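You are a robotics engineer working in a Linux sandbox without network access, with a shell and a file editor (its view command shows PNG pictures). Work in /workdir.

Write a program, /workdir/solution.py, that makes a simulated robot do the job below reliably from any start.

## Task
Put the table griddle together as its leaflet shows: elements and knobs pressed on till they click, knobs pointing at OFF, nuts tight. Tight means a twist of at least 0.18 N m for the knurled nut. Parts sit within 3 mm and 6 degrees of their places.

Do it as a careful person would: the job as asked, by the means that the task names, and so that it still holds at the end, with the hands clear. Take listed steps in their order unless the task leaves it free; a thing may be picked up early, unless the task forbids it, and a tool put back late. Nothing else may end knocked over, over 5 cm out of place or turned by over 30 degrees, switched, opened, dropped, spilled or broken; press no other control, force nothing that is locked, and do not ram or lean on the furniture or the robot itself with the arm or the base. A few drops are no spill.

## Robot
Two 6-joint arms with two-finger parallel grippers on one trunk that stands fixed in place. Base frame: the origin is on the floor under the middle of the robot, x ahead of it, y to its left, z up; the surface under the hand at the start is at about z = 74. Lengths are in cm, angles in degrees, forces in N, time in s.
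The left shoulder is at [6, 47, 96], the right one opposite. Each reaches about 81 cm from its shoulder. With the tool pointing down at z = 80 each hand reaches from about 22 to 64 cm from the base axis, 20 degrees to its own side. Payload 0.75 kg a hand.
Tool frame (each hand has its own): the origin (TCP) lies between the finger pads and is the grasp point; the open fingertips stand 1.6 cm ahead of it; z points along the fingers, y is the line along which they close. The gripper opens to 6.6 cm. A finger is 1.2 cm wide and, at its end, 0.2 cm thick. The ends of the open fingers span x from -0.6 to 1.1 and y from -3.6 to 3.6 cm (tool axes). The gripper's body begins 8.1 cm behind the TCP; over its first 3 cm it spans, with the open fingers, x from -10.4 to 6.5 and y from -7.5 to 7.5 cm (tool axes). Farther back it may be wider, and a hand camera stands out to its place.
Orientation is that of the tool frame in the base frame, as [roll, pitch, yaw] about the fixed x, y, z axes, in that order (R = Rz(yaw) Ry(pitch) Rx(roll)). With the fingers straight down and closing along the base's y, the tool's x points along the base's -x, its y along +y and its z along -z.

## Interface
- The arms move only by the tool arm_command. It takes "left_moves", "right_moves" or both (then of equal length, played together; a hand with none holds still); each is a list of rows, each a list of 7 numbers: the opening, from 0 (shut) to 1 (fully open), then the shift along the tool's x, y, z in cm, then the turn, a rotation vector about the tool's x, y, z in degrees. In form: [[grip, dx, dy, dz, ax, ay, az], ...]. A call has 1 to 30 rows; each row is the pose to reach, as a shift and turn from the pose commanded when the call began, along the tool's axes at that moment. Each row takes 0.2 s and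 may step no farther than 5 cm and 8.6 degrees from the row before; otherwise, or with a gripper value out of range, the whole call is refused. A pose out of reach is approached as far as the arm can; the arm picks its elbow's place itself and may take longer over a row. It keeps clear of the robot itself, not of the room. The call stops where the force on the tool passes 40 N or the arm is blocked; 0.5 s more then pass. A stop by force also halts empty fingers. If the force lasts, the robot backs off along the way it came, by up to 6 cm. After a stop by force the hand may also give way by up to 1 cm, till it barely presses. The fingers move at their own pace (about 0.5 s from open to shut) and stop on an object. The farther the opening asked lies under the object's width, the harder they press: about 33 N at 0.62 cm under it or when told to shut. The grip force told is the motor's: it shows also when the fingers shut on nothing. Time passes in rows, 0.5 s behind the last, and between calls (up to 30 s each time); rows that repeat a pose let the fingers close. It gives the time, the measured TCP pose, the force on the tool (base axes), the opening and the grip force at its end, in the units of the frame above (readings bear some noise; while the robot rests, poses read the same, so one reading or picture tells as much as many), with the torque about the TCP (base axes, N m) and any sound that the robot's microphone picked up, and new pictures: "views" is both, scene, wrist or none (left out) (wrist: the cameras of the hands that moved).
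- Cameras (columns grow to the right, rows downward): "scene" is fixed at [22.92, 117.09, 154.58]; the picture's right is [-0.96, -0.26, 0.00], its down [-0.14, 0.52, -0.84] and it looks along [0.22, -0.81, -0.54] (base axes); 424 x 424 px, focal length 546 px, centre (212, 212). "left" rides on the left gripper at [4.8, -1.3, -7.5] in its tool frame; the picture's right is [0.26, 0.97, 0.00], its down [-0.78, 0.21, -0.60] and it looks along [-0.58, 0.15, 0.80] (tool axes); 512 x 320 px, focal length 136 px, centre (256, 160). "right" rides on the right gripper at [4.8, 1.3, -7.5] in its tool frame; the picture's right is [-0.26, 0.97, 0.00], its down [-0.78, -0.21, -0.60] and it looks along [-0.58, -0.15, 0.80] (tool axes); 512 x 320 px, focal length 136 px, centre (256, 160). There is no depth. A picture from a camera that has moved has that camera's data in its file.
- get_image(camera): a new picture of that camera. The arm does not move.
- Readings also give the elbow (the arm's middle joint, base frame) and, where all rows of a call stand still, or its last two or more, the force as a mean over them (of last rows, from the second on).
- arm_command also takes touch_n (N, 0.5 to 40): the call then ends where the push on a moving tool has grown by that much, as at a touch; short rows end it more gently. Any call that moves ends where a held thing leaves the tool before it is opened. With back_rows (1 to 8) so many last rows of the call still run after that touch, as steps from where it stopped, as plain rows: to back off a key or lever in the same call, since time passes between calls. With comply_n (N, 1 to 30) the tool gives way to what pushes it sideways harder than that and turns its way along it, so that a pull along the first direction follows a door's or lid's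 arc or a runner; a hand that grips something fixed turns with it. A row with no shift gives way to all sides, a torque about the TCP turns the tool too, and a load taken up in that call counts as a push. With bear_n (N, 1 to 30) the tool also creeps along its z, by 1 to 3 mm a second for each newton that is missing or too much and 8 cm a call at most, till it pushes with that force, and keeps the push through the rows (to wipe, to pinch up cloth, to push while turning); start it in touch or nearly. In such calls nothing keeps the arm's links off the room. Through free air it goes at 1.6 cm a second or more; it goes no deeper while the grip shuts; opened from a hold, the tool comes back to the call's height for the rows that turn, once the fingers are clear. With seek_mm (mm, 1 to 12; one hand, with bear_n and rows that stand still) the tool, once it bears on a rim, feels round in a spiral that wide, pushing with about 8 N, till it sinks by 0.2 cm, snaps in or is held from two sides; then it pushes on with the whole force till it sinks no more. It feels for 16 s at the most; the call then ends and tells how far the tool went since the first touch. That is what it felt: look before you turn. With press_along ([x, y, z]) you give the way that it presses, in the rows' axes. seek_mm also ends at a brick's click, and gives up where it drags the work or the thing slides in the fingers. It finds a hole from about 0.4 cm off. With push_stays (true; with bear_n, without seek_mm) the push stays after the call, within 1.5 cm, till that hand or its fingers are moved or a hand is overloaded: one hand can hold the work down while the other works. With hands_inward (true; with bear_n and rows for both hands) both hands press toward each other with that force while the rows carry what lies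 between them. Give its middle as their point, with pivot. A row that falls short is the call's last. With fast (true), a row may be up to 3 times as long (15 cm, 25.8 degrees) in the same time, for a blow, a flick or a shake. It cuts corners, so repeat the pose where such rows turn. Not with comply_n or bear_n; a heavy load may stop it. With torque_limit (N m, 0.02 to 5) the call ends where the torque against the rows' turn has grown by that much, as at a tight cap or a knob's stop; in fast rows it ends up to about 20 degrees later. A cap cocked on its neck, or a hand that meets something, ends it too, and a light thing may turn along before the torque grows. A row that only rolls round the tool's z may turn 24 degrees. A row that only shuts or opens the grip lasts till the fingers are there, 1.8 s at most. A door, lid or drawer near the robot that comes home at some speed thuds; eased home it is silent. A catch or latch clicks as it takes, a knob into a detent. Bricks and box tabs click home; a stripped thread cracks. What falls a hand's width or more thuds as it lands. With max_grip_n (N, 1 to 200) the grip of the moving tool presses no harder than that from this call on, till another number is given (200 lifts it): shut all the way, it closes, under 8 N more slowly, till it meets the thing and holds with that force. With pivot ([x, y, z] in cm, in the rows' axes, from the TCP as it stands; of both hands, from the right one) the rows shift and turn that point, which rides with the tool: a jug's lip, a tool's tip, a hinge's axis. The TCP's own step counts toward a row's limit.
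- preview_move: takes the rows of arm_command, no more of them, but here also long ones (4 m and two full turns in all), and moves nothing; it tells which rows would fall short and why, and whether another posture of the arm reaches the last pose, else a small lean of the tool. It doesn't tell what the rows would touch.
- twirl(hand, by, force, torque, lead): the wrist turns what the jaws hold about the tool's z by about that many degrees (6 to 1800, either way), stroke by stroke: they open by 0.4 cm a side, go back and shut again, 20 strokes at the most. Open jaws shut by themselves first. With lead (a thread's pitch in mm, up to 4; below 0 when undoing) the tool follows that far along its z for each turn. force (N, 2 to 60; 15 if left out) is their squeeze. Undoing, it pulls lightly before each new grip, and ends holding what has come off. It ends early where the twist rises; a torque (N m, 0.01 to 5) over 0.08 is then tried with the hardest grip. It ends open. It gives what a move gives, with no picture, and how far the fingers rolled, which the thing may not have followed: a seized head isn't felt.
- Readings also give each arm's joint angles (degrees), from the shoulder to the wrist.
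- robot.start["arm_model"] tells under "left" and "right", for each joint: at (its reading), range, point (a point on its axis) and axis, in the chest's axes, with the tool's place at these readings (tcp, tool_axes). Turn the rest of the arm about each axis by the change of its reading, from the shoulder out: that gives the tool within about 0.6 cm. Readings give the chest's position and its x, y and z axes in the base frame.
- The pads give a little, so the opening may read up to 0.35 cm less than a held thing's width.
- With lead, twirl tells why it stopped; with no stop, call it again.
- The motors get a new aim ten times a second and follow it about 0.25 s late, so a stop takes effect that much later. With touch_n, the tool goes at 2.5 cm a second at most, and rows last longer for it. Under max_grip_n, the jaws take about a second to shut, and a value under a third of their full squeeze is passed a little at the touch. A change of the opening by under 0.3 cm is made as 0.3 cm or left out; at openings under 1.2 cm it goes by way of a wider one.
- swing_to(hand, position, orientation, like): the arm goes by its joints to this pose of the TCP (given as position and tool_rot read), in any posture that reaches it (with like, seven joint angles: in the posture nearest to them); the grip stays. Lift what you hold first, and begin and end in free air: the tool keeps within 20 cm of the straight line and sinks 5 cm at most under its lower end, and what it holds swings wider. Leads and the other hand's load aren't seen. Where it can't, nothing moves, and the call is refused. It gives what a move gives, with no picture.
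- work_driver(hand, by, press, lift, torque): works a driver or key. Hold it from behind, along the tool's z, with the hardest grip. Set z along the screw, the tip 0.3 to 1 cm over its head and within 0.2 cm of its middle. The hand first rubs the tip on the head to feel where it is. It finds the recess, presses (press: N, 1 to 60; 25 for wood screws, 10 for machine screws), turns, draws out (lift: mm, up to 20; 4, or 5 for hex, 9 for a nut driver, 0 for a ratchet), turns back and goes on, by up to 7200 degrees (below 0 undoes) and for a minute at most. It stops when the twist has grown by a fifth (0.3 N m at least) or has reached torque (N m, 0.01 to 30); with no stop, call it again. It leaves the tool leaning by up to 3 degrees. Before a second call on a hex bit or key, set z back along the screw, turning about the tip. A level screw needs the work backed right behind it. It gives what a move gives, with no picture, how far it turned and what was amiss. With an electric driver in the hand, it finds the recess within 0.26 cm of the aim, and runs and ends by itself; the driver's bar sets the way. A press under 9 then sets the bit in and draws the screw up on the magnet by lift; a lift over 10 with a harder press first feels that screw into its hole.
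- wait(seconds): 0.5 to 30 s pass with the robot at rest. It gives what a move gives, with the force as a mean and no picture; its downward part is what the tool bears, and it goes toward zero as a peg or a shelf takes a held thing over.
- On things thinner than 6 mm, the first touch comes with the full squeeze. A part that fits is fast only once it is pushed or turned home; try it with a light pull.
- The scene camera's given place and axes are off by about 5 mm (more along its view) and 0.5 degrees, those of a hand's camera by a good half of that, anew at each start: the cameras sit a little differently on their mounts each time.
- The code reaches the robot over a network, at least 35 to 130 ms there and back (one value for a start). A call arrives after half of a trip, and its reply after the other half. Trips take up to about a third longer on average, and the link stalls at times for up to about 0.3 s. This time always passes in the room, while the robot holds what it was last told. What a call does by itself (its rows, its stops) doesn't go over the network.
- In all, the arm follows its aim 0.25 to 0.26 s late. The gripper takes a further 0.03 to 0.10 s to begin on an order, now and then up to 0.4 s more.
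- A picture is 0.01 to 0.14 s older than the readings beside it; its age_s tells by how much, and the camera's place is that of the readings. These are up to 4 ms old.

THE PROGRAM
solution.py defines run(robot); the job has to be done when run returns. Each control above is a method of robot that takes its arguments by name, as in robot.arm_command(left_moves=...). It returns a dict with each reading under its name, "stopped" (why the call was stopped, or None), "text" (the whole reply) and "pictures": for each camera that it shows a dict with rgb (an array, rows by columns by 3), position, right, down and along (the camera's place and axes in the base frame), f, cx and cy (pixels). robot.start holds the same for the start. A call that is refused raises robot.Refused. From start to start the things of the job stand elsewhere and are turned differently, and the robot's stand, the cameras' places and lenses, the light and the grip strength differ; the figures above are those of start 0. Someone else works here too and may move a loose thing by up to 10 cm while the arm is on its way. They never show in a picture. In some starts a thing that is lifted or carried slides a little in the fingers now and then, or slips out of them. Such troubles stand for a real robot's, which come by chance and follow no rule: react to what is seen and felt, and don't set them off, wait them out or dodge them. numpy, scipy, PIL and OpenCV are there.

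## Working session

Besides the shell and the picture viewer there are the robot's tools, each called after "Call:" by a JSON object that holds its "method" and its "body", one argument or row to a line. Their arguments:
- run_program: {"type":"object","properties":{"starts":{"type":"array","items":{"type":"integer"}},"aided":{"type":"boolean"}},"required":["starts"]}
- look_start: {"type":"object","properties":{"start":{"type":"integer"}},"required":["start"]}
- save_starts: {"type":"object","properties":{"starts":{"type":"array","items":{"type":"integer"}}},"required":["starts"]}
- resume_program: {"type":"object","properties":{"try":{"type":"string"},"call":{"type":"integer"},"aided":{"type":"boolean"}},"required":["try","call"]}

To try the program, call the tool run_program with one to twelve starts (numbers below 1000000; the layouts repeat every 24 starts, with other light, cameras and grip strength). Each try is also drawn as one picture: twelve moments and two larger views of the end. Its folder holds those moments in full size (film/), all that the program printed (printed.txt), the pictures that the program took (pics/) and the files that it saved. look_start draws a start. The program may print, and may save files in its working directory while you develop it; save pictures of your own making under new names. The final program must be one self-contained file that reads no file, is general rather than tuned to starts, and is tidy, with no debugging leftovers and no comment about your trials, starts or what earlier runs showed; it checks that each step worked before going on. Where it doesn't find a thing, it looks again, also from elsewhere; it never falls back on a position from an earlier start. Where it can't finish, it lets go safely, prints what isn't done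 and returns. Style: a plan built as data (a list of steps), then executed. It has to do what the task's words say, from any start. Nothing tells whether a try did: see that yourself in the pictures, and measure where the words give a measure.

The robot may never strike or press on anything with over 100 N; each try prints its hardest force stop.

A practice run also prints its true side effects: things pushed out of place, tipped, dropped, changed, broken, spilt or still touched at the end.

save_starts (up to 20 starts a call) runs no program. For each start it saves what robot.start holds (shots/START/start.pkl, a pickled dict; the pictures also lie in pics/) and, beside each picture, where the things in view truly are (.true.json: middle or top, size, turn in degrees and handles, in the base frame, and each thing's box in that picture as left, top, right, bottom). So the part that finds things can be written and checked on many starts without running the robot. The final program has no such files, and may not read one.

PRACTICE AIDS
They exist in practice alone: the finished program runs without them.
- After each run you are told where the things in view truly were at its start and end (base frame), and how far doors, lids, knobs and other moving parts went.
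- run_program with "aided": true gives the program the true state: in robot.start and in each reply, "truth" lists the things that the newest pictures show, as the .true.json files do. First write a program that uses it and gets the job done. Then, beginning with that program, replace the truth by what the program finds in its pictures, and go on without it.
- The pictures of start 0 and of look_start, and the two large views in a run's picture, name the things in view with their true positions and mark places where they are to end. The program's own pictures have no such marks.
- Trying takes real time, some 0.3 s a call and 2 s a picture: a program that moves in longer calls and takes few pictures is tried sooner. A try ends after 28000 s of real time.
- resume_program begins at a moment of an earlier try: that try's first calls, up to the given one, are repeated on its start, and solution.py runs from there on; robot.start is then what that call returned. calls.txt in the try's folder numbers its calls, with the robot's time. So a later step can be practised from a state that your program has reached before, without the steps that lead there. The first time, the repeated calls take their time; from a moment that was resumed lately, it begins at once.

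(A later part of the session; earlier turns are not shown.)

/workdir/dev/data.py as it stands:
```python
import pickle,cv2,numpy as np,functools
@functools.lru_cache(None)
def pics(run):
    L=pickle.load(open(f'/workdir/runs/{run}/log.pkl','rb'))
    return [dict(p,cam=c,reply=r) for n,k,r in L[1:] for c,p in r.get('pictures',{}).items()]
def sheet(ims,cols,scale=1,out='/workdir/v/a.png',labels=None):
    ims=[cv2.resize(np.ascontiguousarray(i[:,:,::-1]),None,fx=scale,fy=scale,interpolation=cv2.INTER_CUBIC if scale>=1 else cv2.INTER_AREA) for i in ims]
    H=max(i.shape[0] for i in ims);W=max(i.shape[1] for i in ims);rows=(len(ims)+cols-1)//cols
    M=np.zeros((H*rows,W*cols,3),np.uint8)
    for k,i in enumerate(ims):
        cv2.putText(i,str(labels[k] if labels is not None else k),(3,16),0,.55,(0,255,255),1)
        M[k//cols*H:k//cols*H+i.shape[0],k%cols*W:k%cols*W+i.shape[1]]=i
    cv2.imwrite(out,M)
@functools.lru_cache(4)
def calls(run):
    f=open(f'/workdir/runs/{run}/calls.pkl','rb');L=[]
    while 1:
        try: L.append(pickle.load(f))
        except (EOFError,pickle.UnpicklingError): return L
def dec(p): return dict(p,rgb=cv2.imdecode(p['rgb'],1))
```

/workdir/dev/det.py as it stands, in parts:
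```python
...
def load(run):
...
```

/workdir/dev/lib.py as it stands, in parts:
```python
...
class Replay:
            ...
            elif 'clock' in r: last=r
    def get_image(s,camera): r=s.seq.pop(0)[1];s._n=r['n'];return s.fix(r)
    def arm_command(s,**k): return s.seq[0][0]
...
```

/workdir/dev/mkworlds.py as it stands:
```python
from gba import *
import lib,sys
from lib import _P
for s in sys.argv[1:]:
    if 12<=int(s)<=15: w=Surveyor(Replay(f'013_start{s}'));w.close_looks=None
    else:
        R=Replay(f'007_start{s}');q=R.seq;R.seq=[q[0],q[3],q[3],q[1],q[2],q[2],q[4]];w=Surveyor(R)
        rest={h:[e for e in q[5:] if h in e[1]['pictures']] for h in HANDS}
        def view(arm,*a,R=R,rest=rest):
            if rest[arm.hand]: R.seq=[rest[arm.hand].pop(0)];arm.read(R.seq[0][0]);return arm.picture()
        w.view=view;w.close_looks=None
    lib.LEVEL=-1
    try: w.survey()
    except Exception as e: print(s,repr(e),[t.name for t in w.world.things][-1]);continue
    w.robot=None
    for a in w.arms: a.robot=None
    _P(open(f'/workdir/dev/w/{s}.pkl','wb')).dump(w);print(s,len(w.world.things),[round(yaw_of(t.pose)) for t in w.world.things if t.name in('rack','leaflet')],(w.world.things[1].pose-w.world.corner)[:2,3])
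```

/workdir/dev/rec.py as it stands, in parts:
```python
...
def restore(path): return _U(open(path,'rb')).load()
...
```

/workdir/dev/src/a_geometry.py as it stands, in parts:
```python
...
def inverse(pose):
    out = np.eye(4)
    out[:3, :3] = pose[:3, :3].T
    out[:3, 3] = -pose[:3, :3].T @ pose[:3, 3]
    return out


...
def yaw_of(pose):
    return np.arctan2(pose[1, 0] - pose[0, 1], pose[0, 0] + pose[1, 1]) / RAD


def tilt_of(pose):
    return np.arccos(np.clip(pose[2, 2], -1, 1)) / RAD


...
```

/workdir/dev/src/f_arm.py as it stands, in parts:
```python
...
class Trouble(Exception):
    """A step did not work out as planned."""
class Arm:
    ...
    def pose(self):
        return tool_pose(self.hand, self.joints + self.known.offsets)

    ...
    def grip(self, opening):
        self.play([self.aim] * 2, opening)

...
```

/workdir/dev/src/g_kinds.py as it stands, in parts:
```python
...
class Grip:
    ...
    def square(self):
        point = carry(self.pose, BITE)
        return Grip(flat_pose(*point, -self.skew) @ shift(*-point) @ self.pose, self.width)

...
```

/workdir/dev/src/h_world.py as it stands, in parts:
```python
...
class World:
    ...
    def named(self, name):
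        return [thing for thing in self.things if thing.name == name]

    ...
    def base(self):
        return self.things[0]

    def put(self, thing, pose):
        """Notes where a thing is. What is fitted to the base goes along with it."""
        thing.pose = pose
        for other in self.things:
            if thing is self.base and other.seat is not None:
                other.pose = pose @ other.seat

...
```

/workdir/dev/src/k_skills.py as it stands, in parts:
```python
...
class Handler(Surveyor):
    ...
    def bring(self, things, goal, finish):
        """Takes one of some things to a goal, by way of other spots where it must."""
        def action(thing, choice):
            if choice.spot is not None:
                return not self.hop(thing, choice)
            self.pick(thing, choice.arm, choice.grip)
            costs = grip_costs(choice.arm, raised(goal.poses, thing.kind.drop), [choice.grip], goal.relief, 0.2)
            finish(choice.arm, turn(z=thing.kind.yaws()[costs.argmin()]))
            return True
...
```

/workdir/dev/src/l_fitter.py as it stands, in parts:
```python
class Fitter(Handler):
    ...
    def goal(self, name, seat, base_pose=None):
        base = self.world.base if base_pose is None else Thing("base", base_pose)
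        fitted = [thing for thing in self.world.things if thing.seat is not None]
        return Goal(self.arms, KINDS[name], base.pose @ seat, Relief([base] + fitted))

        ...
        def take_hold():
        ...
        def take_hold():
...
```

```bash
cd /workdir/dev/src && cat i_planner.py j_survey.py
```

```text
# --------------------------------------------------------------------------------------
# Choosing arms, grips and places. Costs are infinite where something can't be done.
# --------------------------------------------------------------------------------------

SKEWS = (0, -14, 14, -28, 28, -42, 42)
HOP_COST = 5.0
HANDOVER_COSTS = {"flat plate": 20, "ribbed plate": 20, "short guard": 40, "long guard": 40,
                  "heating element": 12, "ceramic rest": 12}


@dataclass
class Choice:
    """A way to take a thing: straight to its goal, or first to a spot on the way."""
    cost: float = np.inf
    arm: Arm = None
    grip: Grip = None
    spot: np.ndarray = None


def reach_costs(arm, tools):
    outward = unit((tools[..., :3, 3] - SHOULDERS[arm.hand]) * (1, 1, 0))
    farther = tools.copy()
    farther[..., :3, 3] += 0.4 * outward
    joints = arm.joints_at(farther)
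    margin = np.minimum(joint_margin(joints), arm.margin(raised(tools, 5)))
    wrist_ahead = tools[..., 0, 3] - HAND_LENGTH * tools[..., 0, 2] > 17
    cost = 4 * np.exp(-np.abs(margin) / 5) + (joints[..., 5] / 220) ** 2
    return np.where((margin > 0) & wrist_ahead, cost, np.inf)


def grip_costs(arm, poses, grips, relief=None, slack=None):
    """What each grip costs with the thing at each pose. Slack is how far the fingers open."""
    tools = np.asarray(poses)[:, None] @ np.array([grip.pose for grip in grips])
    costs = reach_costs(arm, tools)
    openings = np.array([grip.opening if slack is None else grip.width + slack for grip in grips])
    for opening in set(openings) if relief else ():
        chosen, fingers = np.isfinite(costs) & (openings == opening), finger_points(opening)
        inside, near, close = (relief.depth(tools[chosen], fingers, margin) for margin in (-0.25, 0.25, 1.0))
        blocked = (inside > 0) | (relief.depth(tools[chosen], BODY_POINTS, 1.0) > -0.5)
        crowding = 4 * np.clip(near, 0, 2) + np.clip(close, 0, 2)
        costs[chosen] += np.where(blocked, np.inf, crowding * (1.0 if slack is None else 0.15))
    return costs


class Goal:
    """Where a thing is to go, and what each arm's grips cost there."""

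    def __init__(self, arms, kind, pose, relief):
        self.relief, self.options = relief, {}
        self.poses = np.array([pose @ turn(z=yaw) for yaw in kind.yaws()])
        grips = [grip for grip in kind.grips() if kind.fixing != "screw" or grip.pose[2, 2] < -0.999]
        for arm in arms:
            costs = grip_costs(arm, raised(self.poses, kind.drop), grips, relief, 0.2).min(axis=0)
            costs += [grip.cost for grip in grips]
            best = [k for k in np.argsort(costs)[:40] if np.isfinite(costs[k])]
            if best:
                self.options[arm] = [grips[k] for k in best], costs[best]

    def from_poses(self, poses, relief):
        """The best choice for taking the thing here from each of some poses."""
        choices = [Choice()] * len(poses)
        for arm, (grips, there) in self.options.items():
            for k, costs in enumerate(grip_costs(arm, poses, grips, relief) + there):
                if costs.min() < choices[k].cost:
                    choices[k] = Choice(costs.min(), arm, grips[costs.argmin()])
        return choices


def free_spots(world, thing, relief):
    """Poses at which a thing can be set down: on the table, or on the plates once both are in."""
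    rng = np.random.default_rng(0)
    outline = thing.kind.shape.samples[::2, :3] * (1, 1, 0)
    spots = np.array([flat_pose(x, y, TABLE, rng.uniform(0, 360))
                      for x in np.arange(24, 66, 1.5) for y in np.arange(-50, 56, 1.5)])
    points = outline @ np.swapaxes(spots[:, :3, :3], 1, 2) + spots[:, None, :3, 3]
    spots = spots[world.in_work_area(points, 2.5).all(axis=1) & (relief.depth(spots, outline, 2.5) < 0.05)]
    if sum("plate" in other.name and other.seat is not None for other in world.things) == 2:
        upper = np.array([world.base.pose @ flat_pose(x, y, DECK, rng.uniform(0, 360))
                          for x in np.arange(-10, 10.1, 0.5) for y in np.arange(-1, 6.1, 0.7)])
        spots = np.concatenate([spots, upper[relief.depth(upper, outline, 1.0) < 0.5]])
    return spots


def choose_hop(arms, world, thing, goal, ghosts=()):
    """The best way to set a thing down where it is easier to take on. Ghosts keep places free."""
    present = world.relief(thing)
    future = Relief([other for other in world.things if other is not thing] + list(ghosts))
    grips, best = thing.kind.grips(SKEWS), Choice()
    for arm in arms:
        here = grip_costs(arm, [thing.pose], grips, present)[0] + [grip.cost for grip in grips]
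        usable = [k for k in np.argsort(here) if here[k] < here.min() + 8]
        usable = usable[:10] + usable[10::len(usable) // 40 + 1]
        spots = free_spots(world, thing, future)
        for relief in (None, future) if usable and len(spots) else ():
            onward = np.array([choice.cost for choice in goal.from_poses(spots, relief)])
            apart = np.linalg.norm(spots[:, :2, 3] - goal.poses[0, :2, 3], axis=1)
            way = np.linalg.norm(spots[:, :2, 3] - thing.pose[:2, 3], axis=1)
            onward = np.minimum(onward, 30 + 0.3 * apart) + 0.015 * (way + apart)
            costs = grip_costs(arm, spots, [grips[k].square() for k in usable], relief)
            costs += here[usable] + onward[:, None]
            spot, grip = np.unravel_index(costs.argmin(), costs.shape)
            if relief and costs.min() + HOP_COST < best.cost:
                best = Choice(costs.min() + HOP_COST, arm, grips[usable[grip]], spots[spot])
            spots = spots[np.argsort(costs.min(axis=1))[:60]]
    return best


def slide_path(start, end, step=2.5):
    """Poses of the base on its way over the table; its ends move by a step at most."""
    swing, way = wrap(yaw_of(end) - yaw_of(start)), (end - start)[:2, 3]
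    count = int((norm(way) + abs(swing) * RAD * 14) / step) + 1
    return [flat_pose(*(start[:2, 3] + part * way), start[2, 3], yaw_of(start) + part * swing)
            for part in np.linspace(0, 1, count + 1)[1:]]


def in_the_way(world, end):
    """The things that the base would hit, or leave no room to grip, on its way to a pose."""
    ghosts = [Thing("base", pose) for pose in slide_path(world.base.pose, end, 4)]
    body = np.array([(14.1, 9.85, 0), (17.55, 4.75, MIDDLE)])
    found = []
    for thing in world.things[1:]:
        checks = [(ghost, thing.kind.shape.samples[::4, :3], 1.2) for ghost in ghosts]
        checks += [(ghosts[-1], [(x, y, 0)], 3.8) for x, y, *_ in thing.kind.bites[:1]]
        for ghost, points, margin in checks if norm((thing.pose - end)[:2, 3]) < 42 else ():
            x, y, _ = carry(inverse(ghost.pose) @ thing.pose, points).T[:, :, None]
            if ((np.abs(x) < body[:, 0] + margin) & (np.abs(y - body[:, 2]) < body[:, 1] + margin)).any():
                found.append(thing)
                break
    return found


def choose_work_pose(arms, world, seats):
    """Where on the table the base should stand so that the arms reach all the seats well."""
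    facing = 90 * np.sign(yaw_of(world.base.pose))
    poses = np.array([flat_pose(x, y, TABLE, facing + yaw) for x in np.arange(33, 47.0)
                      for y in np.arange(-9, 7, 1.5) for yaw in range(-20, 21, 5)])
    corners = [(x, y, 0) for x in (-14.1, 14.1) for y in (-9.85, 9.85)]
    poses = np.array([pose for pose in poses if world.in_work_area(carry(pose, corners), 0).all()])
    costs = np.zeros(len(poses))
    for name, seat in seats:
        kind, by_arm = KINDS[name], []
        grips = [grip for grip in kind.grips() if grip.cost < (0.01 if kind.fixing == "screw" else 3.5)]
        for arm in arms:
            away = min(norm((thing.pose[:3, 3] - SHOULDERS[arm.hand])[:2]) for thing in world.named(name)) > 68
            there = grip_costs(arm, poses @ seat, grips[::1 if kind.period else 3])
            there += [grip.cost for grip in grips[::1 if kind.period else 3]]
            by_arm.append(there.min(axis=1) + away * HANDOVER_COSTS.get(name, HOP_COST))
        costs += np.minimum(np.min(by_arm, axis=0), 100)
    best = np.inf, None
    for k in np.argsort(costs)[:150]:
        cost = costs[k] + sum(HANDOVER_COSTS.get(thing.name, 1) / 4 if thing.kind.bites else 1000
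                              for thing in in_the_way(world, poses[k]))
        best = min(best, (cost, k))
    note(1, "work pose", poses[best[1]][:2, 3], yaw_of(poses[best[1]]), best[0], costs[best[1]], costs.min())  #D
    return poses[best[1]]
# --------------------------------------------------------------------------------------
# Moving about and looking: calibrating the arms and finding the things.
# --------------------------------------------------------------------------------------

PEEP = 1.3  # the opening at which the fingers hide least
TABLE_VIEWS = ((32, 36), (44, 36), (56, 36), (68, 36), (77, 32), (64, 20), (50, 20), (37, 20), (32, 4))
# Shift of the target from the base's middle, distance, roll, lean outward and sideways.
BASE_VIEWS = ((-3, 3, 21, 40, 0, 0), (-3, 0, 19, 110, 20, 15), (-3, 5, 21, 40, 35, -15),
              (-4, 0, 19, -20, 10, 18), (-3, 4, 22, -70, 25, -12))


class Surveyor:
    def __init__(self, robot):
        self.robot, self.world = robot, World()
        self.arms = [Arm(robot, hand) for hand in HANDS]

    def other(self, arm):
        return self.arms[arm is self.arms[0]]

    def lift_needed(self, arm, poses, opening, gap):
        """How far poses must be raised for the hand and its load to clear everything by a gap."""
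        points = [BODY_POINTS, finger_points(opening)]
        if arm.load:
            points.append(carry(arm.held, arm.load.kind.shape.samples[::3, :3]))
        depth = self.world.relief(arm.load).depth(poses, np.vstack(points), 1.0 if gap < 1 else 2.0)
        return np.maximum(depth + gap, 0)

    def route(self, arm, pose, opening):
        """Poses that lead to a pose: up, across over everything in the way, and down."""
        start = arm.pose
        line = np.array([tool_pose(arm.hand, joints + arm.known.offsets)
                         for joints in arm.line(arm.joints, arm.joints_at(pose), 6)])
        lifts = self.lift_needed(arm, line, max(opening, arm.width), 1.8)
        if not lifts.any():
            return [pose]
        level = (line[:, 2, 3] + lifts)[lifts > 0].max()
        return [raised(end, max(level - end[2, 3], 0)) for end in (start, pose)] + [pose]

    def park(self, arm):
        pose = shift(30, 48 * arm.side, 98) @ DOWN
        if norm((arm.pose - pose)[:3, 3]) > 4:
            arm.move(*self.route(arm, pose, arm.opening))

    def travel(self, arm, pose, opening=None):
        """Takes a hand to a pose in free air, once the other hand is out of its way."""
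        self.park(self.other(arm))
        opening = arm.opening if opening is None else opening
        arm.move(*self.route(arm, pose, opening), speed=14 if arm.load else 20, opening=opening)
        arm.fix_aim()

    def view(self, arm, target, distance, roll=None, lean=0, aside=0):
        """A picture of a point, past the fingers; None if the arm can't get there."""
        bearing = np.arctan2(*(np.array(target) - SHOULDERS[arm.hand])[1::-1]) / RAD
        roll = -bearing - 15 * arm.side if roll is None else roll
        for angle in range(lean, 70, 3):
            pose = (flat_pose(*target, bearing) @ turn(x=aside) @ turn(y=-angle) @ turn(z=roll)
                    @ DOWN @ shift(-3.0, 0, 7.5 - distance))
            if arm.margin(pose) > 3:
                self.travel(arm, raised(pose, self.lift_needed(arm, pose, PEEP, 2.0)), PEEP)
                return arm.picture()
        return None

    def close_looks(self, point):
        """Two pictures of a point from nearby."""
        arm = min(self.arms, key=lambda arm: norm(point - SHOULDERS[arm.hand]))
        pictures = [self.view(arm, point, 15, roll, lean) for roll, lean in ((0, 0), (60, 20))]
        return [picture for picture in pictures if picture]

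    def find_cameras(self):
        """Finds from the open fingers where each camera truly sits on its hand."""
        for arm in self.arms:
            arm.fix_aim()
            pictures = [arm.picture(masked=False)]
            self.park(arm)
            pictures.append(arm.picture(masked=False))
            arm.move(flat_pose(44, 28 * arm.side, 94, -15 * arm.side) @ DOWN)
            pictures.append(arm.picture(masked=False))
            fits = [finger_fit(picture, arm.known.mount, arm.width, 1.2) for picture in pictures]
            note(1, "mount", [(round(f.quality, 2), inverse(f.pose)[:3, 3]) for f in fits])  #D
            arm.known.mount = inverse(max(fits, key=lambda fit: fit.quality).pose)

    def find_base(self):
        """Finds the base roughly, in the scene picture or else in the hands' pictures."""
        shape, found = KINDS["base"].shape, []
        for arm, x, y in [(None, 0, 0)] + [(arm, x, y * arm.side) for x, y in ((50, 8), (56, -4), (40, 16))
                                           for arm in self.arms]:
            if arm:
                picture = self.view(arm, (x, y, TABLE + DECK), 28)
            else:
                picture = Picture(self.robot.get_image(camera="scene")["pictures"]["scene"])
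            guesses = TopView([picture], 0.6, (20, -50), (95, 50)).guesses(shape, 360)
            for (pose, _), yaw in itertools.product(itertools.islice(guesses, 2), (0, 180)):
                fit = locate(picture, shape, inverse(picture.pose) @ pose @ turn(z=yaw),
                             spread(1, 1, 0.6, *[2 if arm else 0.5] * 2, 3))
                found.append((fit.quality, picture.pose @ fit.pose))
            quality, pose = max(found, key=lambda entry: entry[0])
            note(1, "base", quality, pose[:3, 3], yaw_of(pose))  #D
            if quality > 0.57:
                self.world.things = [Thing("base", flat_pose(*pose[:2, 3], TABLE, yaw_of(pose)))]
                return
        raise Trouble("the base was not found")

    def calibrate(self, pictures, landmarks, scale):
        """Corrects the joint readings so that all pictures agree on where the landmarks stand."""
        known, sightings = {arm.hand: arm.known for arm in self.arms}, []
        for picture in pictures:
            for number, thing in enumerate(landmarks):
                expected = inverse(picture.pose) @ thing.pose
                if (norm(expected[:3, 3]) < 42
                        and Outline(picture, thing.kind.shape, expected).share > (0.8 if number else 0.3)):
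                    wrist = inverse(known[picture.hand].mount @ expected) @ shift(z=-10)
                    doubt = moved_spread(wrist, spread(0.9, 0.9, 0.6, 2.5, 2.5, 3)) * scale ** 2
                    fit = self.world.fit(picture, thing, doubt)
                    if fit.quality > 0.55:
                        sightings.append((picture.hand, picture.joints, number, fit))
            picture.forget()
        poses = [flat_pose(*thing.pose[:2, 3], TABLE, yaw_of(thing.pose)) for thing in landmarks]
        misfits = calibrate(known, sightings, poses)
        for thing, pose in zip(landmarks, poses):
            self.world.put(thing, pose)
        for picture in pictures:
            picture.pose = known[picture.hand].camera(picture.joints)
        hands = [sighting[0] for sighting, misfit in zip(sightings, misfits) if misfit < 4]
        note(1, "calibrate", len(misfits), [hands.count(h) for h in HANDS], np.median(misfits), *[k.offsets for k in known.values()], poses[0][:2, 3], yaw_of(poses[0]))  #D
        return min(hands.count(hand) for hand in HANDS) >= 3

    def sweep(self, arm, roll=None):
        """Pictures of the table on one arm's side."""
        middle = self.world.base.pose[1, 3]
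        pictures = [self.view(arm, (x, middle + y * arm.side, TABLE), 27, roll) for x, y in TABLE_VIEWS]
        return [picture for picture in pictures if picture]

    def find_surroundings(self, pictures):
        world, view = self.world, TopView(pictures, 0.8, (10, -66), (100, 75))
        world.corner = next(view.guesses(table_shape(), 24))[0]
        stands = (pose for pose, _ in view.guesses(KINDS["leaflet"].shape, 24)
                  if pose[0, 3] > world.base.pose[0, 3] + 11 and abs(pose[1, 3] - world.base.pose[1, 3]) < 15)
        world.things += [Thing("leaflet", pose) for pose in itertools.islice(stands, 1)]
        note(1, "corner", world.corner[:2, 3], yaw_of(world.corner), "leaflet", (world.things[-1].pose - world.corner)[:2, 3], yaw_of(world.things[-1].pose))  #D

    def find(self, view, name, count):
        """Adds up to so many things of a kind. Doubtful ones are looked at from nearby."""
        found = []
        for quality, thing in self.world.candidates(view, name, count):
            if len(found) < count and not any(other.covers(thing.pose[:3, 3], 0) for other in found):
                if 0.28 < quality < thing.kind.sure:
                    quality = self.world.judge(self.close_looks(thing.pose[:3, 3]), thing)
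                    note(1, "close look", name, quality, thing.pose[:2, 3])  #D
                if quality > thing.kind.sure:
                    found.append(thing)
                    self.world.things.append(thing)
        return found

    def survey(self):
        """Calibrates the arms and finds all the parts."""
        world, pictures = self.world, []
        self.find_cameras()
        self.find_base()
        for arm in self.arms[::-1]:
            pictures += self.sweep(arm)
            for x, y, distance, roll, lean, aside in BASE_VIEWS:
                target = world.base.pose[:3, 3] + (x, y * arm.side, DECK)
                pictures.append(self.view(arm, target, distance, roll * arm.side, lean, aside * arm.side))
        pictures = [picture for picture in pictures if picture]
        if not [self.calibrate(pictures, [world.base], scale) for scale in (1.0, 0.25)][-1]:
            raise Trouble("the hands' cameras do not agree on where the base is")
        self.find_surroundings(pictures)
        for roll in (70, -70, None):
            view = TopView(pictures)
            for name, count in INVENTORY.items():
                if len(world.named(name)) < count:
                    self.find(view, name, count - len(world.named(name)))
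            missing = [name for name, count in INVENTORY.items() if len(world.named(name)) < count]
            if not missing or roll is None:
                break
            pictures += [picture for arm in self.arms for picture in self.sweep(arm, roll)]
        if missing:
            raise Trouble("not found: " + ", ".join(missing))
        note(1, "ribbing", [ribbing(pictures, plate) for plate in world.named("flat plate")])  #D
        max(world.named("flat plate"), key=lambda plate: ribbing(pictures, plate)).name = "ribbed plate"
        self.calibrate(pictures, [thing for thing in world.things if thing.name in (
            "base", "flat plate", "ribbed plate", "heating element", "side handle")], 0.2)
        for thing in world.things[1:]:
            if thing.name != "leaflet":
                world.judge(pictures, thing)
        rack = world.named("rack")[0].pose
        world.things += [Thing(name, rack @ shift(x, y, 0.6)) for name, x, y in RACK_SLOTS]
        keep("survey", things=[(t.name, t.pose) for t in world.things], corner=world.corner)  #D
```

```bash
cd /workdir/dev/src && cat k_skills.py l_fitter.py m_plan.py; cat ../gba.py
```

```text
# --------------------------------------------------------------------------------------
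# Handling the things.
# --------------------------------------------------------------------------------------

ROUGH = spread(0.6, 0.6, 0.2, 0.4, 0.4, 6)
FINE = spread(0.15, 0.15, 0.12, 0.4, 0.4, 1.5)
IN_HAND = spread(0.1, 0.05, 0.1, 1.5, 2.5, 1.5)


class Handler(Surveyor):
    """Picks things up and sets them down."""

    def measure(self, picture, thing, doubt):
        """Updates a thing's pose from a picture."""
        if not thing.kind.period:
            doubt = spread(1, 1, 1, 1, 1, 0.01) @ doubt @ spread(1, 1, 1, 1, 1, 0.01)
        fit = self.world.fit(picture, thing, doubt)
        note(2, "measure", thing.name, "q", fit.quality, "share", fit.share, "surprise", fit.surprise, to_twist(inverse(thing.pose) @ picture.pose @ fit.pose), "sd", np.sqrt(np.diag(fit.covariance)))  #D
        keep("fit", n=picture.n, name=thing.name, pose=fit.pose, q=fit.quality)  #D
        if fit.quality < thing.kind.sure - 0.08:
            raise Trouble(f"the {thing.name} is not seen where it should be")
        self.world.put(thing, picture.pose @ fit.pose)
        return fit

    def measure_load(self, arm, picture, scale=1.0):
        """Updates how the thing in a hand lies between the fingers."""
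        thing = arm.load
        doubt = moved_spread(inverse(arm.held) @ shift(*BITE), IN_HAND)
        thing.pose = arm.pose @ arm.held
        try:
            slid = self.measure(picture, thing, doubt * scale ** 2).surprise > 4
        except Trouble:
            slid = True
        if slid:
            self.measure(picture, thing, doubt * 16)
        arm.held = inverse(arm.pose) @ thing.pose

    def pick(self, thing, arm, grip):
        note(0, "pick", thing.name, arm.hand, thing.pose[:3, 3], "lean", 180 - tilt_of(grip.pose), "skew", grip.skew, arm.joints_at(thing.pose @ grip.pose))  #D
        wide = max(grip.opening, 4.5)
        clear = self.lift_needed(arm, thing.pose @ grip.pose, wide, 0.6)
        self.travel(arm, raised(thing.pose @ grip.pose, clear + 3), wide)
        self.measure(arm.picture(), thing, ROUGH)
        if arm.margin(thing.pose @ grip.pose) < 0:
            raise Trouble(f"the {thing.name} is out of this grip's reach")
        arm.approach(raised(thing.pose @ grip.pose, clear))
        self.measure(arm.picture(), thing, FINE)
        arm.opening = grip.opening
        arm.approach(thing.pose @ grip.pose, clear=clear - 0.4)
        arm.grip(0)
        note(1, "gripped", arm.width, "of", grip.width, to_twist(inverse(arm.pose) @ thing.pose @ grip.pose))  #D
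        if not -0.45 < arm.width - grip.width < (2.5 if grip.skew else 0.5) or arm.width < 0.08:
            raise Trouble(f"the fingers missed the {thing.name}")
        astray = to_twist(inverse(arm.pose) @ thing.pose @ grip.pose) * (1, 0, 1, 0, 1, 0)
        arm.load, arm.held = thing, from_twist(astray) @ inverse(grip.square().pose)
        thing.seat = None
        arm.move(raised(arm.pose, 2.5), speed=4)
        self.measure_load(arm, arm.picture(), 4 if grip.skew else 1)

    def let_go(self, arm, slack=1.2):
        """Stops pushing, opens the fingers and lifts them clear."""
        if arm.load:
            arm.load.pose = arm.pose @ arm.held
        arm.ramp(arm.joints - arm.lags.mean(axis=0) - arm.aim, 2)
        arm.grip(arm.width + slack)
        arm.load = None
        arm.move(raised(arm.pose, self.lift_needed(arm, arm.pose, arm.opening, 1.5)), speed=6)

    def set_down(self, arm, pose):
        thing = arm.load
        note(0, "set down", thing.name, pose[:3, 3], yaw_of(pose))  #D
        self.travel(arm, raised(pose, 2.5) @ inverse(arm.held))
        self.measure_load(arm, arm.picture())
        arm.approach(pose @ inverse(arm.held), arm.held[:3, 3], 0.4, 0.4)
        self.let_go(arm)
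        thing.pose = flat_pose(*thing.pose[:2, 3], pose[2, 3], yaw_of(thing.pose))
        arm.grip(OPEN)
        self.measure(arm.picture(), thing, FINE * 4)

    def find_again(self, thing):
        """Looks for a thing around where it was last, and then all over the table."""
        world, point, pictures = self.world, np.r_[thing.pose[:2, 3], TABLE], []
        near, far = sorted(self.arms, key=lambda arm: norm(point - SHOULDERS[arm.hand]))
        world.things.remove(thing)
        try:
            for arm, roll in ((None, 0), (near, None), (far, None), (near, 70), (far, 70)):
                pictures += self.sweep(arm, roll) if arm else filter(
                    None, [self.view(near, point, 24, roll) for roll in (-50, 50)])
                for found in self.find(TopView(pictures), thing.name, 1) if pictures else ():
                    thing.pose = found.pose
                    world.things.remove(found)
                    return
            raise Trouble(f"the {thing.name} was not found again")
        finally:
            world.things.append(thing)

    def recover(self, thing):
        """Empties the hands, and finds out where the thing that was handled is now."""
        for arm in self.arms:
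            if arm.load and arm.width > 0.08:
                arm.move(raised(arm.pose, 3), speed=4)
                relief = self.world.relief(arm.load)
                spots = free_spots(self.world, arm.load, relief)
                costs = grip_costs(arm, spots, [Grip(inverse(arm.held), arm.width)], relief)[:, 0]
                costs += 0.05 * np.linalg.norm((spots - arm.pose)[:, :3, 3], axis=1)
                self.set_down(arm, spots[costs.argmin()])
                return
            if arm.load or self.lift_needed(arm, arm.pose, arm.width, 0.5):
                self.let_go(arm)
        self.find_again(thing)

    def persist(self, action, things, tries=8):
        """Repeats an action until it reports that it is done. It is given what to handle."""
        failed = None
        for _ in range(tries):
            try:
                if failed:
                    self.recover(failed)
                thing, choice = things()
                failed = thing
                if action(thing, choice):
                    return
                failed = None
            except Trouble as trouble:
                print("Trying again:", trouble)
                note(0, "TROUBLE", trouble)  #D
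        raise Trouble("it did not work in several tries")

    def choose(self, things, goal):
        """Of some things, the one that is easiest to take to a goal, and how."""
        options = [(thing, goal.from_poses([thing.pose], self.world.relief(thing))[0]) for thing in things]
        least = min([costs[0] for _, costs in goal.options.values()], default=np.inf)
        if min(choice.cost for _, choice in options) > least + HOP_COST and "guard" not in things[0].name:
            options += [(thing, choose_hop(self.arms, self.world, thing, goal)) for thing in things]
        note(1, "choose", least, [(round(float(c.cost), 1), c.arm and c.arm.hand) for _, c in options])  #D
        thing, choice = min(options, key=lambda option: option[1].cost)
        if not choice.arm or not goal.options:
            raise Trouble(f"no grip takes the {thing.name} to its place")
        return thing, choice

    def hop(self, thing, choice):
        self.pick(thing, choice.arm, choice.grip)
        self.set_down(choice.arm, choice.spot)
        return True

    def bring(self, things, goal, finish):
        """Takes one of some things to a goal, by way of other spots where it must."""
        def action(thing, choice):
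            if choice.spot is not None:
                return not self.hop(thing, choice)
            self.pick(thing, choice.arm, choice.grip)
            costs = grip_costs(choice.arm, raised(goal.poses, thing.kind.drop), [choice.grip], goal.relief, 0.2)
            finish(choice.arm, turn(z=thing.kind.yaws()[costs.argmin()]))
            return True
        self.persist(action, lambda: self.choose(things, goal))
class Fitter(Handler):
    """Slides the base, and fits the parts to it."""

    def goal(self, name, seat, base_pose=None):
        base = self.world.base if base_pose is None else Thing("base", base_pose)
        fitted = [thing for thing in self.world.things if thing.seat is not None]
        return Goal(self.arms, KINDS[name], base.pose @ seat, Relief([base] + fitted))

    def best_hold(self, arm, bites, poses):
        """The grip on the base that suits an arm best at all of some poses."""
        grips = Kind(None, bites=bites, lean=42).grips()
        costs = grip_costs(arm, poses, grips).sum(axis=0) + [grip.cost for grip in grips]
        tools = self.world.base.pose @ np.array([grip.pose for grip in grips])
        costs[self.world.relief().depth(tools, BODY_POINTS, 1.0) > -0.5] = np.inf
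        note(1, "hold", arm.hand, costs.min(), carry(grips[costs.argmin()].pose, BITE), 180 - tilt_of(grips[costs.argmin()].pose))  #D
        if not np.isfinite(costs.min()):
            raise Trouble("the base is out of reach")
        return grips[costs.argmin()]

    def lay_hands(self, grips):
        """Brings both hands to their grips on the base, each by its own camera."""
        base, poses = self.world.base, {}
        for arm in self.arms:
            self.park(arm)
        for arm, grip in grips.items():
            arm.opening = grip.opening
        play_together({arm: arm.track(*self.route(arm, raised(base.pose @ grip.pose, 5), OPEN))
                       for arm, grip in grips.items()})
        for arm, grip in grips.items():
            self.measure(arm.picture(), base, ROUGH)
            poses[arm] = base.pose @ grip.pose
            arm.approach(raised(poses[arm], 3))
            arm.approach(poses[arm], clear=2.5)

    def slide(self, end, squeeze=0.0):
        """Slides the base with both hands. Each pushes harder the farther it stays behind."""
        base = self.world.base
        start = flat_pose(*base.pose[:3, 3], yaw_of(base.pose))
        holds = {arm: inverse(start) @ arm.pose for arm in self.arms}
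        forces = {arm: 6 * unit((end @ holds[arm] - arm.pose)[:3, 3] * (1, 1, 0)) for arm in self.arms}
        path, behind = [start] + slide_path(start, end), 0.0
        for _ in range(len(path) + 10):
            if behind < 2.0 and len(path) > 1:
                path.pop(0)
            tracks = {}
            for arm in self.arms:
                inward = squeeze * unit((path[0] - arm.pose)[:3, 3] * (0, 1, 0))
                aim = (arm.joints_at(path[0] @ holds[arm]) - arm.lags.mean(axis=0)
                       + arm.strain(forces[arm] + inward))
                tracks[arm] = np.linspace(arm.aim, np.clip(aim, JOINT_LOW, JOINT_HIGH), 5)[1:]
            play_together(tracks)
            lags = {arm: arm.error(path[0] @ holds[arm], BITE)[:3] * (1, 1, 0) for arm in self.arms}
            behind = max(map(norm, lags.values()))
            note(2, "slide", len(path), *[np.r_[arm.error(path[0] @ holds[arm], BITE)[:3], forces[arm][:2], arm.force, arm.width] for arm in self.arms])  #D
            self.world.put(base, shift(*-np.mean(list(lags.values()), axis=0)) @ path[0])
            if len(path) == 1 and behind < 0.6:
                break
            for arm, lag in lags.items():
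                force = forces[arm] + 1.8 * lag
                forces[arm] = force * min(1, 24 / (norm(force) + 1e-6))

    def leave_base(self):
        """Takes both hands off the base and looks where it stands."""
        play_together({arm: np.linspace(arm.aim, arm.joints - arm.lags.mean(axis=0), 4)[1:]
                       for arm in self.arms})
        for arm in self.arms:
            arm.opening = arm.width + 1.2
        play_together({arm: [arm.aim] * 2 for arm in self.arms})
        play_together({arm: arm.track(raised(arm.pose, 5), speed=6) for arm in self.arms})
        self.measure(self.arms[0].picture(), self.world.base, ROUGH * 2)
        for arm in self.arms:
            self.park(arm)

    def move_base(self, end, take_hold, squeeze, tolerance):
        """Slides the base until the cameras show it near enough to a pose."""
        base = self.world.base
        for _ in range(3):
            try:
                take_hold()
                self.slide(end, squeeze)
            except Trouble as trouble:
                print("Trying again:", trouble)
                note(0, "TROUBLE", trouble)  #D
            self.leave_base()
            error = to_twist(inverse(end) @ base.pose)
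            note(0, "base moved", base.pose[:3, 3], yaw_of(base.pose), error)  #D
            if norm(error[:2]) + abs(error[5]) * RAD * 10 < tolerance:
                return
        raise Trouble("the base did not slide to its place")

    def draw_base(self, seats):
        """Clears a lane, and draws the base by its side walls to where the arms reach all of it."""
        world = self.world
        end = choose_work_pose(self.arms, world, seats)
        ghosts = [Thing("base", pose) for pose in slide_path(world.base.pose, end)]

        def next_in_the_way():
            options = []
            for thing in in_the_way(world, end):
                if thing.name == "pin block":
                    thing.home = thing.pose if thing.home is None else thing.home
                    goal = Goal(self.arms, thing.kind, thing.home, Relief([]))
                else:
                    own = [seat for name, seat in seats if name == thing.name]
                    own.sort(key=lambda seat: (end @ seat)[1, 3])
                    goal = self.goal(thing.name, own[ranks[thing]], end)
                options.append((thing, choose_hop(self.arms, world, thing, goal, ghosts)))
                if options[-1][1].cost < HOP_COST + 6:
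                    break
            note(1, "clear", [(t.name, round(float(c.cost), 1)) for t, c in options])  #D
            thing, choice = min(options, key=lambda option: option[1].cost)
            if not choice.arm:
                raise Trouble(f"the {thing.name} can't be moved out of the base's way")
            return thing, choice

        def take_hold():
            grips = {}
            for arm in self.arms:
                wall = 13.35 * arm.side * np.sign(world.base.pose[1, 0])
                bites = [(wall, y, 4.75, 90, 1.5, 0) for y in (-1.2, 0.3, 4.2)]
                grips[arm] = self.best_hold(arm, bites, [world.base.pose, end])
            self.lay_hands(grips)
            for arm in self.arms:
                arm.grip(0)
                if abs(arm.width - 1.5) > 0.5:
                    raise Trouble("the fingers missed the base's wall")

        ranks = {thing: sum(other.pose[1, 3] < thing.pose[1, 3] for other in world.named(thing.name))
                 for thing in world.things}
        while in_the_way(world, end):
            self.persist(self.hop, next_in_the_way)
        world.base.home = world.base.pose
        self.move_base(end, take_hold, 0.0, 1.6)

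    def put_back(self):
        """Pushes the base back by its near corners, and returns what else was moved."""
        base = self.world.base

        def take_hold():
            grips, facing = {}, np.sign(base.pose[1, 0])
            for arm in self.arms:
                bites = [(14.4 * arm.side * facing, 10.15 * facing, 3.8, 45 * arm.side, 1.7, 0)]
                grips[arm] = self.best_hold(arm, bites, [base.pose, base.home])
            self.lay_hands(grips)
            inward = {arm: base.pose[:3, :3] @ (arm.side, 1, 0) * -facing for arm in self.arms}
            play_together({arm: arm.track(shift(*inward[arm]) @ arm.pose, speed=2) for arm in self.arms})

        if base.home is not None:
            self.move_base(base.home, take_hold, 3.0, 3.0)
        for thing in self.world.things[1:]:
            if thing.home is not None:
                self.bring([thing], Goal(self.arms, thing.kind, thing.home, self.world.relief(thing)),
                           lambda arm, twin: self.set_down(arm, arm.load.home @ twin))

    def line_up(self, arm, seat, doubt):
        """Looks at the base and the load; returns the tool's pose with the load on its seat."""
        picture = arm.picture()
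        self.measure_load(arm, picture)
        self.measure(picture, self.world.base, doubt)
        return self.world.base.pose @ seat @ inverse(arm.held)

    def feel_in(self, arm, seat):
        """Sets the load on its seat's mouth again and again, in a spiral, until it goes in."""
        kind, drift = arm.load.kind, np.zeros(3)
        self.travel(arm, raised(self.world.base.pose @ seat, max(kind.entry, DECK - seat[2, 3]) + 2) @ inverse(arm.held))
        goal = self.line_up(arm, seat, ROUGH * 0.5)
        for attempt in range(24):
            point = arm.held[:3, 3]
            if attempt % 6 == 0:
                arm.approach(raised(goal, kind.entry + 0.5), point)
                goal = self.line_up(arm, seat, FINE)
            radius = 0.8 * kind.play * np.sqrt(attempt)
            offset = radius * np.array([np.cos(2.4 * attempt), np.sin(2.4 * attempt), 0])
            arm.approach(shift(*(offset + drift)) @ raised(goal, kind.entry), point, 0.3, 0.65)
            error = -arm.error(goal, point)
            note(1, "peck", attempt, "offset", offset[:2], "at", error, "sunk", kind.entry - error[2])  #D
            if error[2] < max(kind.entry - 0.35, 0.1):
                return goal
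            drift += 0.4 * (offset - error[:3]) * (1, 1, 0)
            if attempt == 5 and kind.fixing != "lay": return goal  #D
        raise Trouble(f"the {arm.load.name} did not go in")

    def sink(self, arm, goal, depth):
        """Lowers the load, which is in its seat's mouth, wiggling it where it sticks."""
        point = arm.held[:3, 3]
        left = -arm.error(goal, point)[2] - depth
        if left > 0:
            arm.ramp(arm.downward(point) * (left + 0.2), 2 + int(left / 0.25))
        for size in (1, 2, 3):
            note(1, "sink", -arm.error(goal, point), arm.force)  #D
            if -arm.error(goal, point)[2] < depth + 0.2:
                break
            sway = [size * np.array([0.4 * np.cos(k), 0, 0, 0, 0.8 * np.sin(k), 1.5 * np.sin(k / 2)])
                    for k in np.arange(12) * np.pi / 3]
            arm.play([arm.aim + step for step in sway] + [arm.aim])

    def press(self, arm, forces, point=BITE):
        """Presses straight down, harder and harder until something clicks."""
        for force in forces:
            strain = arm.strain(-force * UP, point)
            arm.ramp(arm.joints + strain - np.where(strain > 0, *arm.lags) - arm.aim, 4)
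            note(1, "press", force, carry(arm.pose, point), arm.force)  #D
            if "click" in arm.text:
                return True
        return False

    def screw(self, arm):
        for _ in range(3):
            reply = self.robot.twirl(hand=arm.hand, by=720, force=20, torque=0.3, lead=1.5)
            arm.read(reply)
            note(1, "twirl", arm.pose[:3, 3], arm.joints, arm.width)  #D
            arm.aim, arm.aim_known, arm.opening = arm.joints - arm.lags.mean(axis=0), False, arm.width
            arm.picture()

    def check(self, arm, thing, seat):
        arm.grip(OPEN)
        picture = arm.picture()
        self.measure(picture, self.world.base, FINE * 4)
        thing.pose = self.world.base.pose @ seat
        self.measure(picture, thing, spread(0.15, 0.15, 0.3, 3, 3, 4))
        error = to_twist(inverse(self.world.base.pose @ seat) @ thing.pose)
        note(0, "CHECK", thing.name, error)  #D
        thing.seat = inverse(self.world.base.pose) @ thing.pose

    def fit(self, name, seat):
        """Fits one more part of a kind."""
        def finish(arm, twin):
            thing = arm.load
            goal = self.feel_in(arm, seat @ twin)
            if thing.kind.fixing == "click":
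                self.press(arm, (6, 12, 18, 24, 28))
            elif thing.kind.fixing == "screw":
                self.screw(arm)
            else:
                self.sink(arm, goal, thing.kind.drop)
            self.let_go(arm, 0.6)
            self.check(arm, thing, seat @ twin)
        loose = [thing for thing in self.world.named(name) if thing.seat is None]
        self.bring(loose, self.goal(name, seat), finish)
# --------------------------------------------------------------------------------------
# The plan: the leaflet's steps in their order, each part with its seat in the base's frame.
# --------------------------------------------------------------------------------------

SIDES = (-1, 1)
GROOVE = DECK - KINDS["long guard"].entry
SEATS = (
    [("ceramic rest", shift(side * BAY, -1.59, FLOOR)) for side in SIDES]
    + [("heating element", shift(side * BAY, 5.155, 3.5)) for side in SIDES]
    + [("ribbed plate", shift(-6.33, MIDDLE, LEDGE)), ("flat plate", shift(6.33, MIDDLE, LEDGE))]
    + [("lock pin", shift(side * 6.32, 7.56, 4.03)) for side in SIDES]
    + [("side handle", shift(side * STUD, MIDDLE, BRACKET)) for side in SIDES]
    + [("knurled nut", shift(side * STUD, MIDDLE, DECK)) for side in SIDES]
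    + [("short guard", flat_pose(side * 13.355, MIDDLE, GROOVE, 90)) for side in SIDES]
    + [("long guard", shift(0, 9.105, GROOVE)), ("grease cup", shift(9.99, -7.045, 4.5))]
    + [("knob", shift(x, y, 6.0)) for x, y in SPINDLES])

PLAN = (
    [("find the parts", Fitter.survey, ()),
     ("draw the base within reach", Fitter.draw_base, (SEATS,))]
    + [(f"fit a {name}", Fitter.fit, (name, seat)) for name, seat in SEATS]
    + [("put back what was moved", Fitter.put_back, ())])


def run(robot):
    robot = Rec(robot)  #D
    fitter, done = Fitter(robot), 0
    if "RESUME" in globals(): fitter, done = resume(robot, RESUME)  #D
    try:
        for _, action, arguments in PLAN[done:]:
            action(fitter, *arguments)
            done += 1
            checkpoint(fitter, done)  #D
            if done == globals().get("LAST"): return  #D
    except (Trouble, robot.Refused) as trouble:
        print(f"Stopped, because {trouble}. Not done:", "; ".join(step[0] for step in PLAN[done:]))
        note(0, "STOPPED", trouble)  #D
    for arm in fitter.arms:
        fitter.park(arm)
from lib import *
def group_ba(build,par,groups,widths,fixed=(),sig=.3,tone=None,quiet=False):
    """groups: dict(pose, prior=(expected,cov) or None, views=[(pic,arg,pre)]); shape pose in camera = pre@pose"""
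    K=[k for k in par if k not in fixed]
    for w in widths:
        cache={}
        def model(arg):
            if arg not in cache:
                s=build(par,arg);dS=[]
                for k in K:
                    q=build(dict(par,**{k:par[k]+1e-6}),arg).samples
                    if q.shape!=s.samples.shape: q=2*s.samples-build(dict(par,**{k:par[k]-1e-6}),arg).samples
                    dS.append((q-s.samples)/1e-6)
                cache[arg]=s,np.array(dS).reshape(len(K),*s.samples.shape)
            return cache[arg]
        H=np.eye(len(K))/sig**2;g=np.zeros(len(K));back=[];Q=[];E=[]
        for G in groups:
            Haa=np.diag([3,3,3,.3,.3,.3]);Hab=np.zeros((6,len(K)));ga=np.zeros(6)
            for v in G['views']:
                pic,arg=v[:2];pose=v[2]@G['pose'] if len(v)>2 else G['pose']
                s,dS=model(arg);o=Outline(pic,s,pose,tone=tone)
                if len(o.points)<8: continue
                eye=inverse(pose)[:3,3];left=unit(np.cross(eye-s.samples[:,:3],s.samples[:,3:6]));allp=s.samples[:,:3]-left*s.samples[:,6:7]
                look={p.tobytes():i for i,p in enumerate(allp)};idx=[look[p.tobytes()] for p in o.points]
                off,st=o.nearest_edges(w);A=np.einsum('ni,nij->nj',o.normals,o.motion)
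                dP=dS[:,idx,:3]-left[idx]*dS[:,idx,6:7];B=np.einsum('nj,knj->nk',A[:,:3],dP)
                W=st*o.weights/.4**2;Haa=Haa+A.T*W@A;Hab+=A.T*W@B;ga+=A.T*W@off;H+=B.T*W@B;g+=B.T*W@off
                Q.append(np.average(st,weights=o.weights));E.append(np.average(off**2,weights=W+1e-9))
            if G.get('prior'):
                Pi=np.linalg.inv(G['prior'][1]);Haa=Haa+Pi;ga-=Pi@to_twist(inverse(G['prior'][0])@G['pose'])
            I=np.linalg.inv(Haa);H-=Hab.T@I@Hab;g-=Hab.T@I@ga;back.append((I,ga,Hab))
        d=np.linalg.solve(H,g)
        for k,x in zip(K,d): par[k]+=float(x)
        for G,b in zip(groups,back): G['pose']=G['pose']@from_twist(b[0]@(b[1]-b[2]@d));G['cov']=b[0]
    sd=np.sqrt(np.diag(np.linalg.inv(H)))
    if not quiet: print('q',np.mean(Q),'rms',np.sqrt(np.mean(E)));print(','.join(f'{k}={par[k]:.3f}'+('?' if e>.05 else '') for k,e in zip(K,sd)))
    return np.array(Q)
def tool(r,h):
    T=shift(*r[h+'_position']);T[:3,:3]=Rotation.from_euler('xyz',r[h+'_tool_rot'],degrees=True).as_matrix();return T
class NS:
    def __init__(s,d): s.__dict__.update(d)
```

View /workdir/start0/pics/000_scene.png

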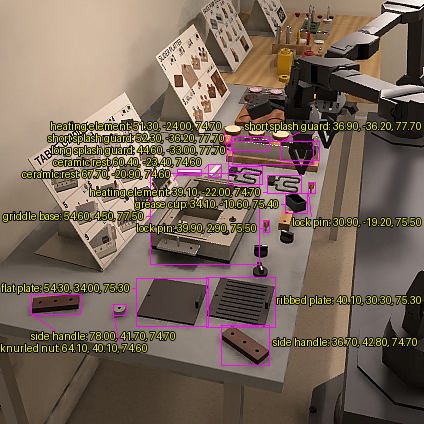

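```bash
cd /workdir/dev && sed -i "s/s._n=r\['n'\]/s._n=r.get('n',0)/" lib.py && ls ../runs | tr '\n' ' ' && (python mkworlds.py 24 1 2 3 4 5 6 7 > o1 2>&1 & python mkworlds.py 8 9 10 11 12 13 14 15 > o2 2>&1; wait; cat o1 o2)
```

```text
003_start0 004_start0 004_start3 004_start4 004_start5 005_start11 005_start16 005_start18 005_start20 006_start0 007_start1 007_start10 007_start11 007_start2 007_start24 007_start3 007_start4 007_start5 007_start6 007_start7 007_start8 007_start9 008_start24 009_start24 010_start14 010_start24 010_start5 011_start24 012_start24 012_start5 013_start12 013_start13 013_start14 013_start15 24 23 [-6, 0] [ 42.4 -42.4]
1 23 [0, -1] [ 46.4 -45.6]
Traceback (most recent call last):
  File "/workdir/dev/mkworlds.py", line 13, in <module>
    try: w.survey()
         ~~~~~~~~^^
  File "/workdir/dev/src/j_survey.py", line 158, in survey
    self.find_base()
    ~~~~~~~~~~~~~~^^
  File "/workdir/dev/src/j_survey.py", line 101, in find_base
    raise Trouble("the base was not found")
lib.Trouble: the base was not found

During handling of the above exception, another exception occurred:

Traceback (most recent call last):
  File "/workdir/dev/mkworlds.py", line 14, in <module>
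    except Exception as e: print(s,repr(e),[t.name for t in w.world.things][-1]);continue
                                           ~~~~~~~~~~~~~~~~~~~~~~~~~~~~~~~~^^^^
IndexError: list index out of range
8 23 [-3, 2] [ 47.2 -47.2]
9 23 [3, 0] [ 45.6 -45.6]
Traceback (most recent call last):
  File "/workdir/dev/mkworlds.py", line 13, in <module>
    try: w.survey()
         ~~~~~~~~^^
  File "/workdir/dev/src/j_survey.py", line 158, in survey
    self.find_base()
    ~~~~~~~~~~~~~~^^
  File "/workdir/dev/src/j_survey.py", line 101, in find_base
    raise Trouble("the base was not found")
lib.Trouble: the base was not found

During handling of the above exception, another exception occurred:

Traceback (most recent call last):
  File "/workdir/dev/mkworlds.py", line 14, in <module>
    except Exception as e: print(s,repr(e),[t.name for t in w.world.things][-1]);continue
                                           ~~~~~~~~~~~~~~~~~~~~~~~~~~~~~~~~^^^^
IndexError: list index out of range
```

```bash
cd /workdir/dev && sed -i "s/for t in w.world.things\]\[-1\])/for t in w.world.things][-1:])/" mkworlds.py && (python mkworlds.py 3 4 5 6 7 > o1 2>&1 & python mkworlds.py 11 12 13 14 15 > o2 2>&1; wait; cat o1 o2)
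cat > plantest.py <<'E'
from lib import *
import lib,sys
lib.LEVEL=-1
class Sim(Fitter):
    def pick(s,thing,arm,grip):
        arm.load=thing;arm.held=inverse(grip.square().pose);s.out.append(f"{thing.name.split()[0][:5]}:{arm.hand[0]}{180-tilt_of(grip.pose):.0f}"+(f"s{grip.skew}" if grip.skew else ""))
    def set_down(s,arm,pose): arm.load.pose=pose;arm.load=None;s.out[-1]+="->(%.0f,%.0f%s)"%(pose[0,3],pose[1,3],'^' if pose[2,3]>76 else '')
    def move_base(s,end,take_hold,*a):
        s.lay_hands=lambda g:1/0
        try: take_hold()
        except ZeroDivisionError: pass
        s.world.put(s.world.base,end);s.out.append("BASE(%.0f,%.0f,%.0f)"%(end[0,3],end[1,3],yaw_of(end)))
    def fit(s,name,seat):
        def finish(arm,twin): t=arm.load;t.seat=seat@twin;t.pose=s.world.base.pose@t.seat;arm.load=None
        s.bring([t for t in s.world.named(name) if t.seat is None],s.goal(name,seat),finish)
    def persist(s,action,things,tries=8):
        for _ in range(tries):
            if action(*things()): return
        raise Trouble('loops')
for st in sys.argv[1:]:
    w=restore(f'w/{st}.pkl');w=w[0] if isinstance(w,tuple) else w;w.__class__=Sim;w.out=[];t0=time.process_time();b=w.world.base.pose
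    for name,act,args in PLAN[1:]:
        try: getattr(w,act.__name__)(*args)
        except Trouble as e: w.out.append(f'!!{e}!!')
    print(st,"(%.0f,%.0f,%.0f)"%(b[0,3],b[1,3],yaw_of(b)),'cpu %.0f'%(time.process_time()-t0),'picks',len(w.out)-2,' '.join(w.out),flush=True)
E
python plantest.py 24 1 12 13
```

```text
3 23 [-6, -4] [ 47.2 -32.8]
4 23 [-6, 2] [ 46.4 -52. ]
5 23 [0, -2] [ 48.8 -31.2]
6 23 [0, -5] [ 48.8 -47.2]
7 23 [3, 0] [ 45.6 -55.2]
11 23 [0, 0] [ 46.4 -48. ]
12 23 [0, -5] [ 45.6 -44.8]
13 23 [0, -9] [ 45.6 -44.8]
14 23 [6, -3] [ 46.4 -40.8]
15 23 [-9, 0] [ 45.6 -43.2]Traceback (most recent call last):
  File "/workdir/dev/plantest.py", line 21, in <module>
    w=restore(f'w/{st}.pkl');w=w[0] if isinstance(w,tuple) else w;w.__class__=Sim;w.out=[];t0=time.process_time();b=w.world.base.pose
  File "<string>", line 36, in restore
AttributeError: Can't get attribute 'view' on <module '__main__' from '/workdir/dev/plantest.py'>
```

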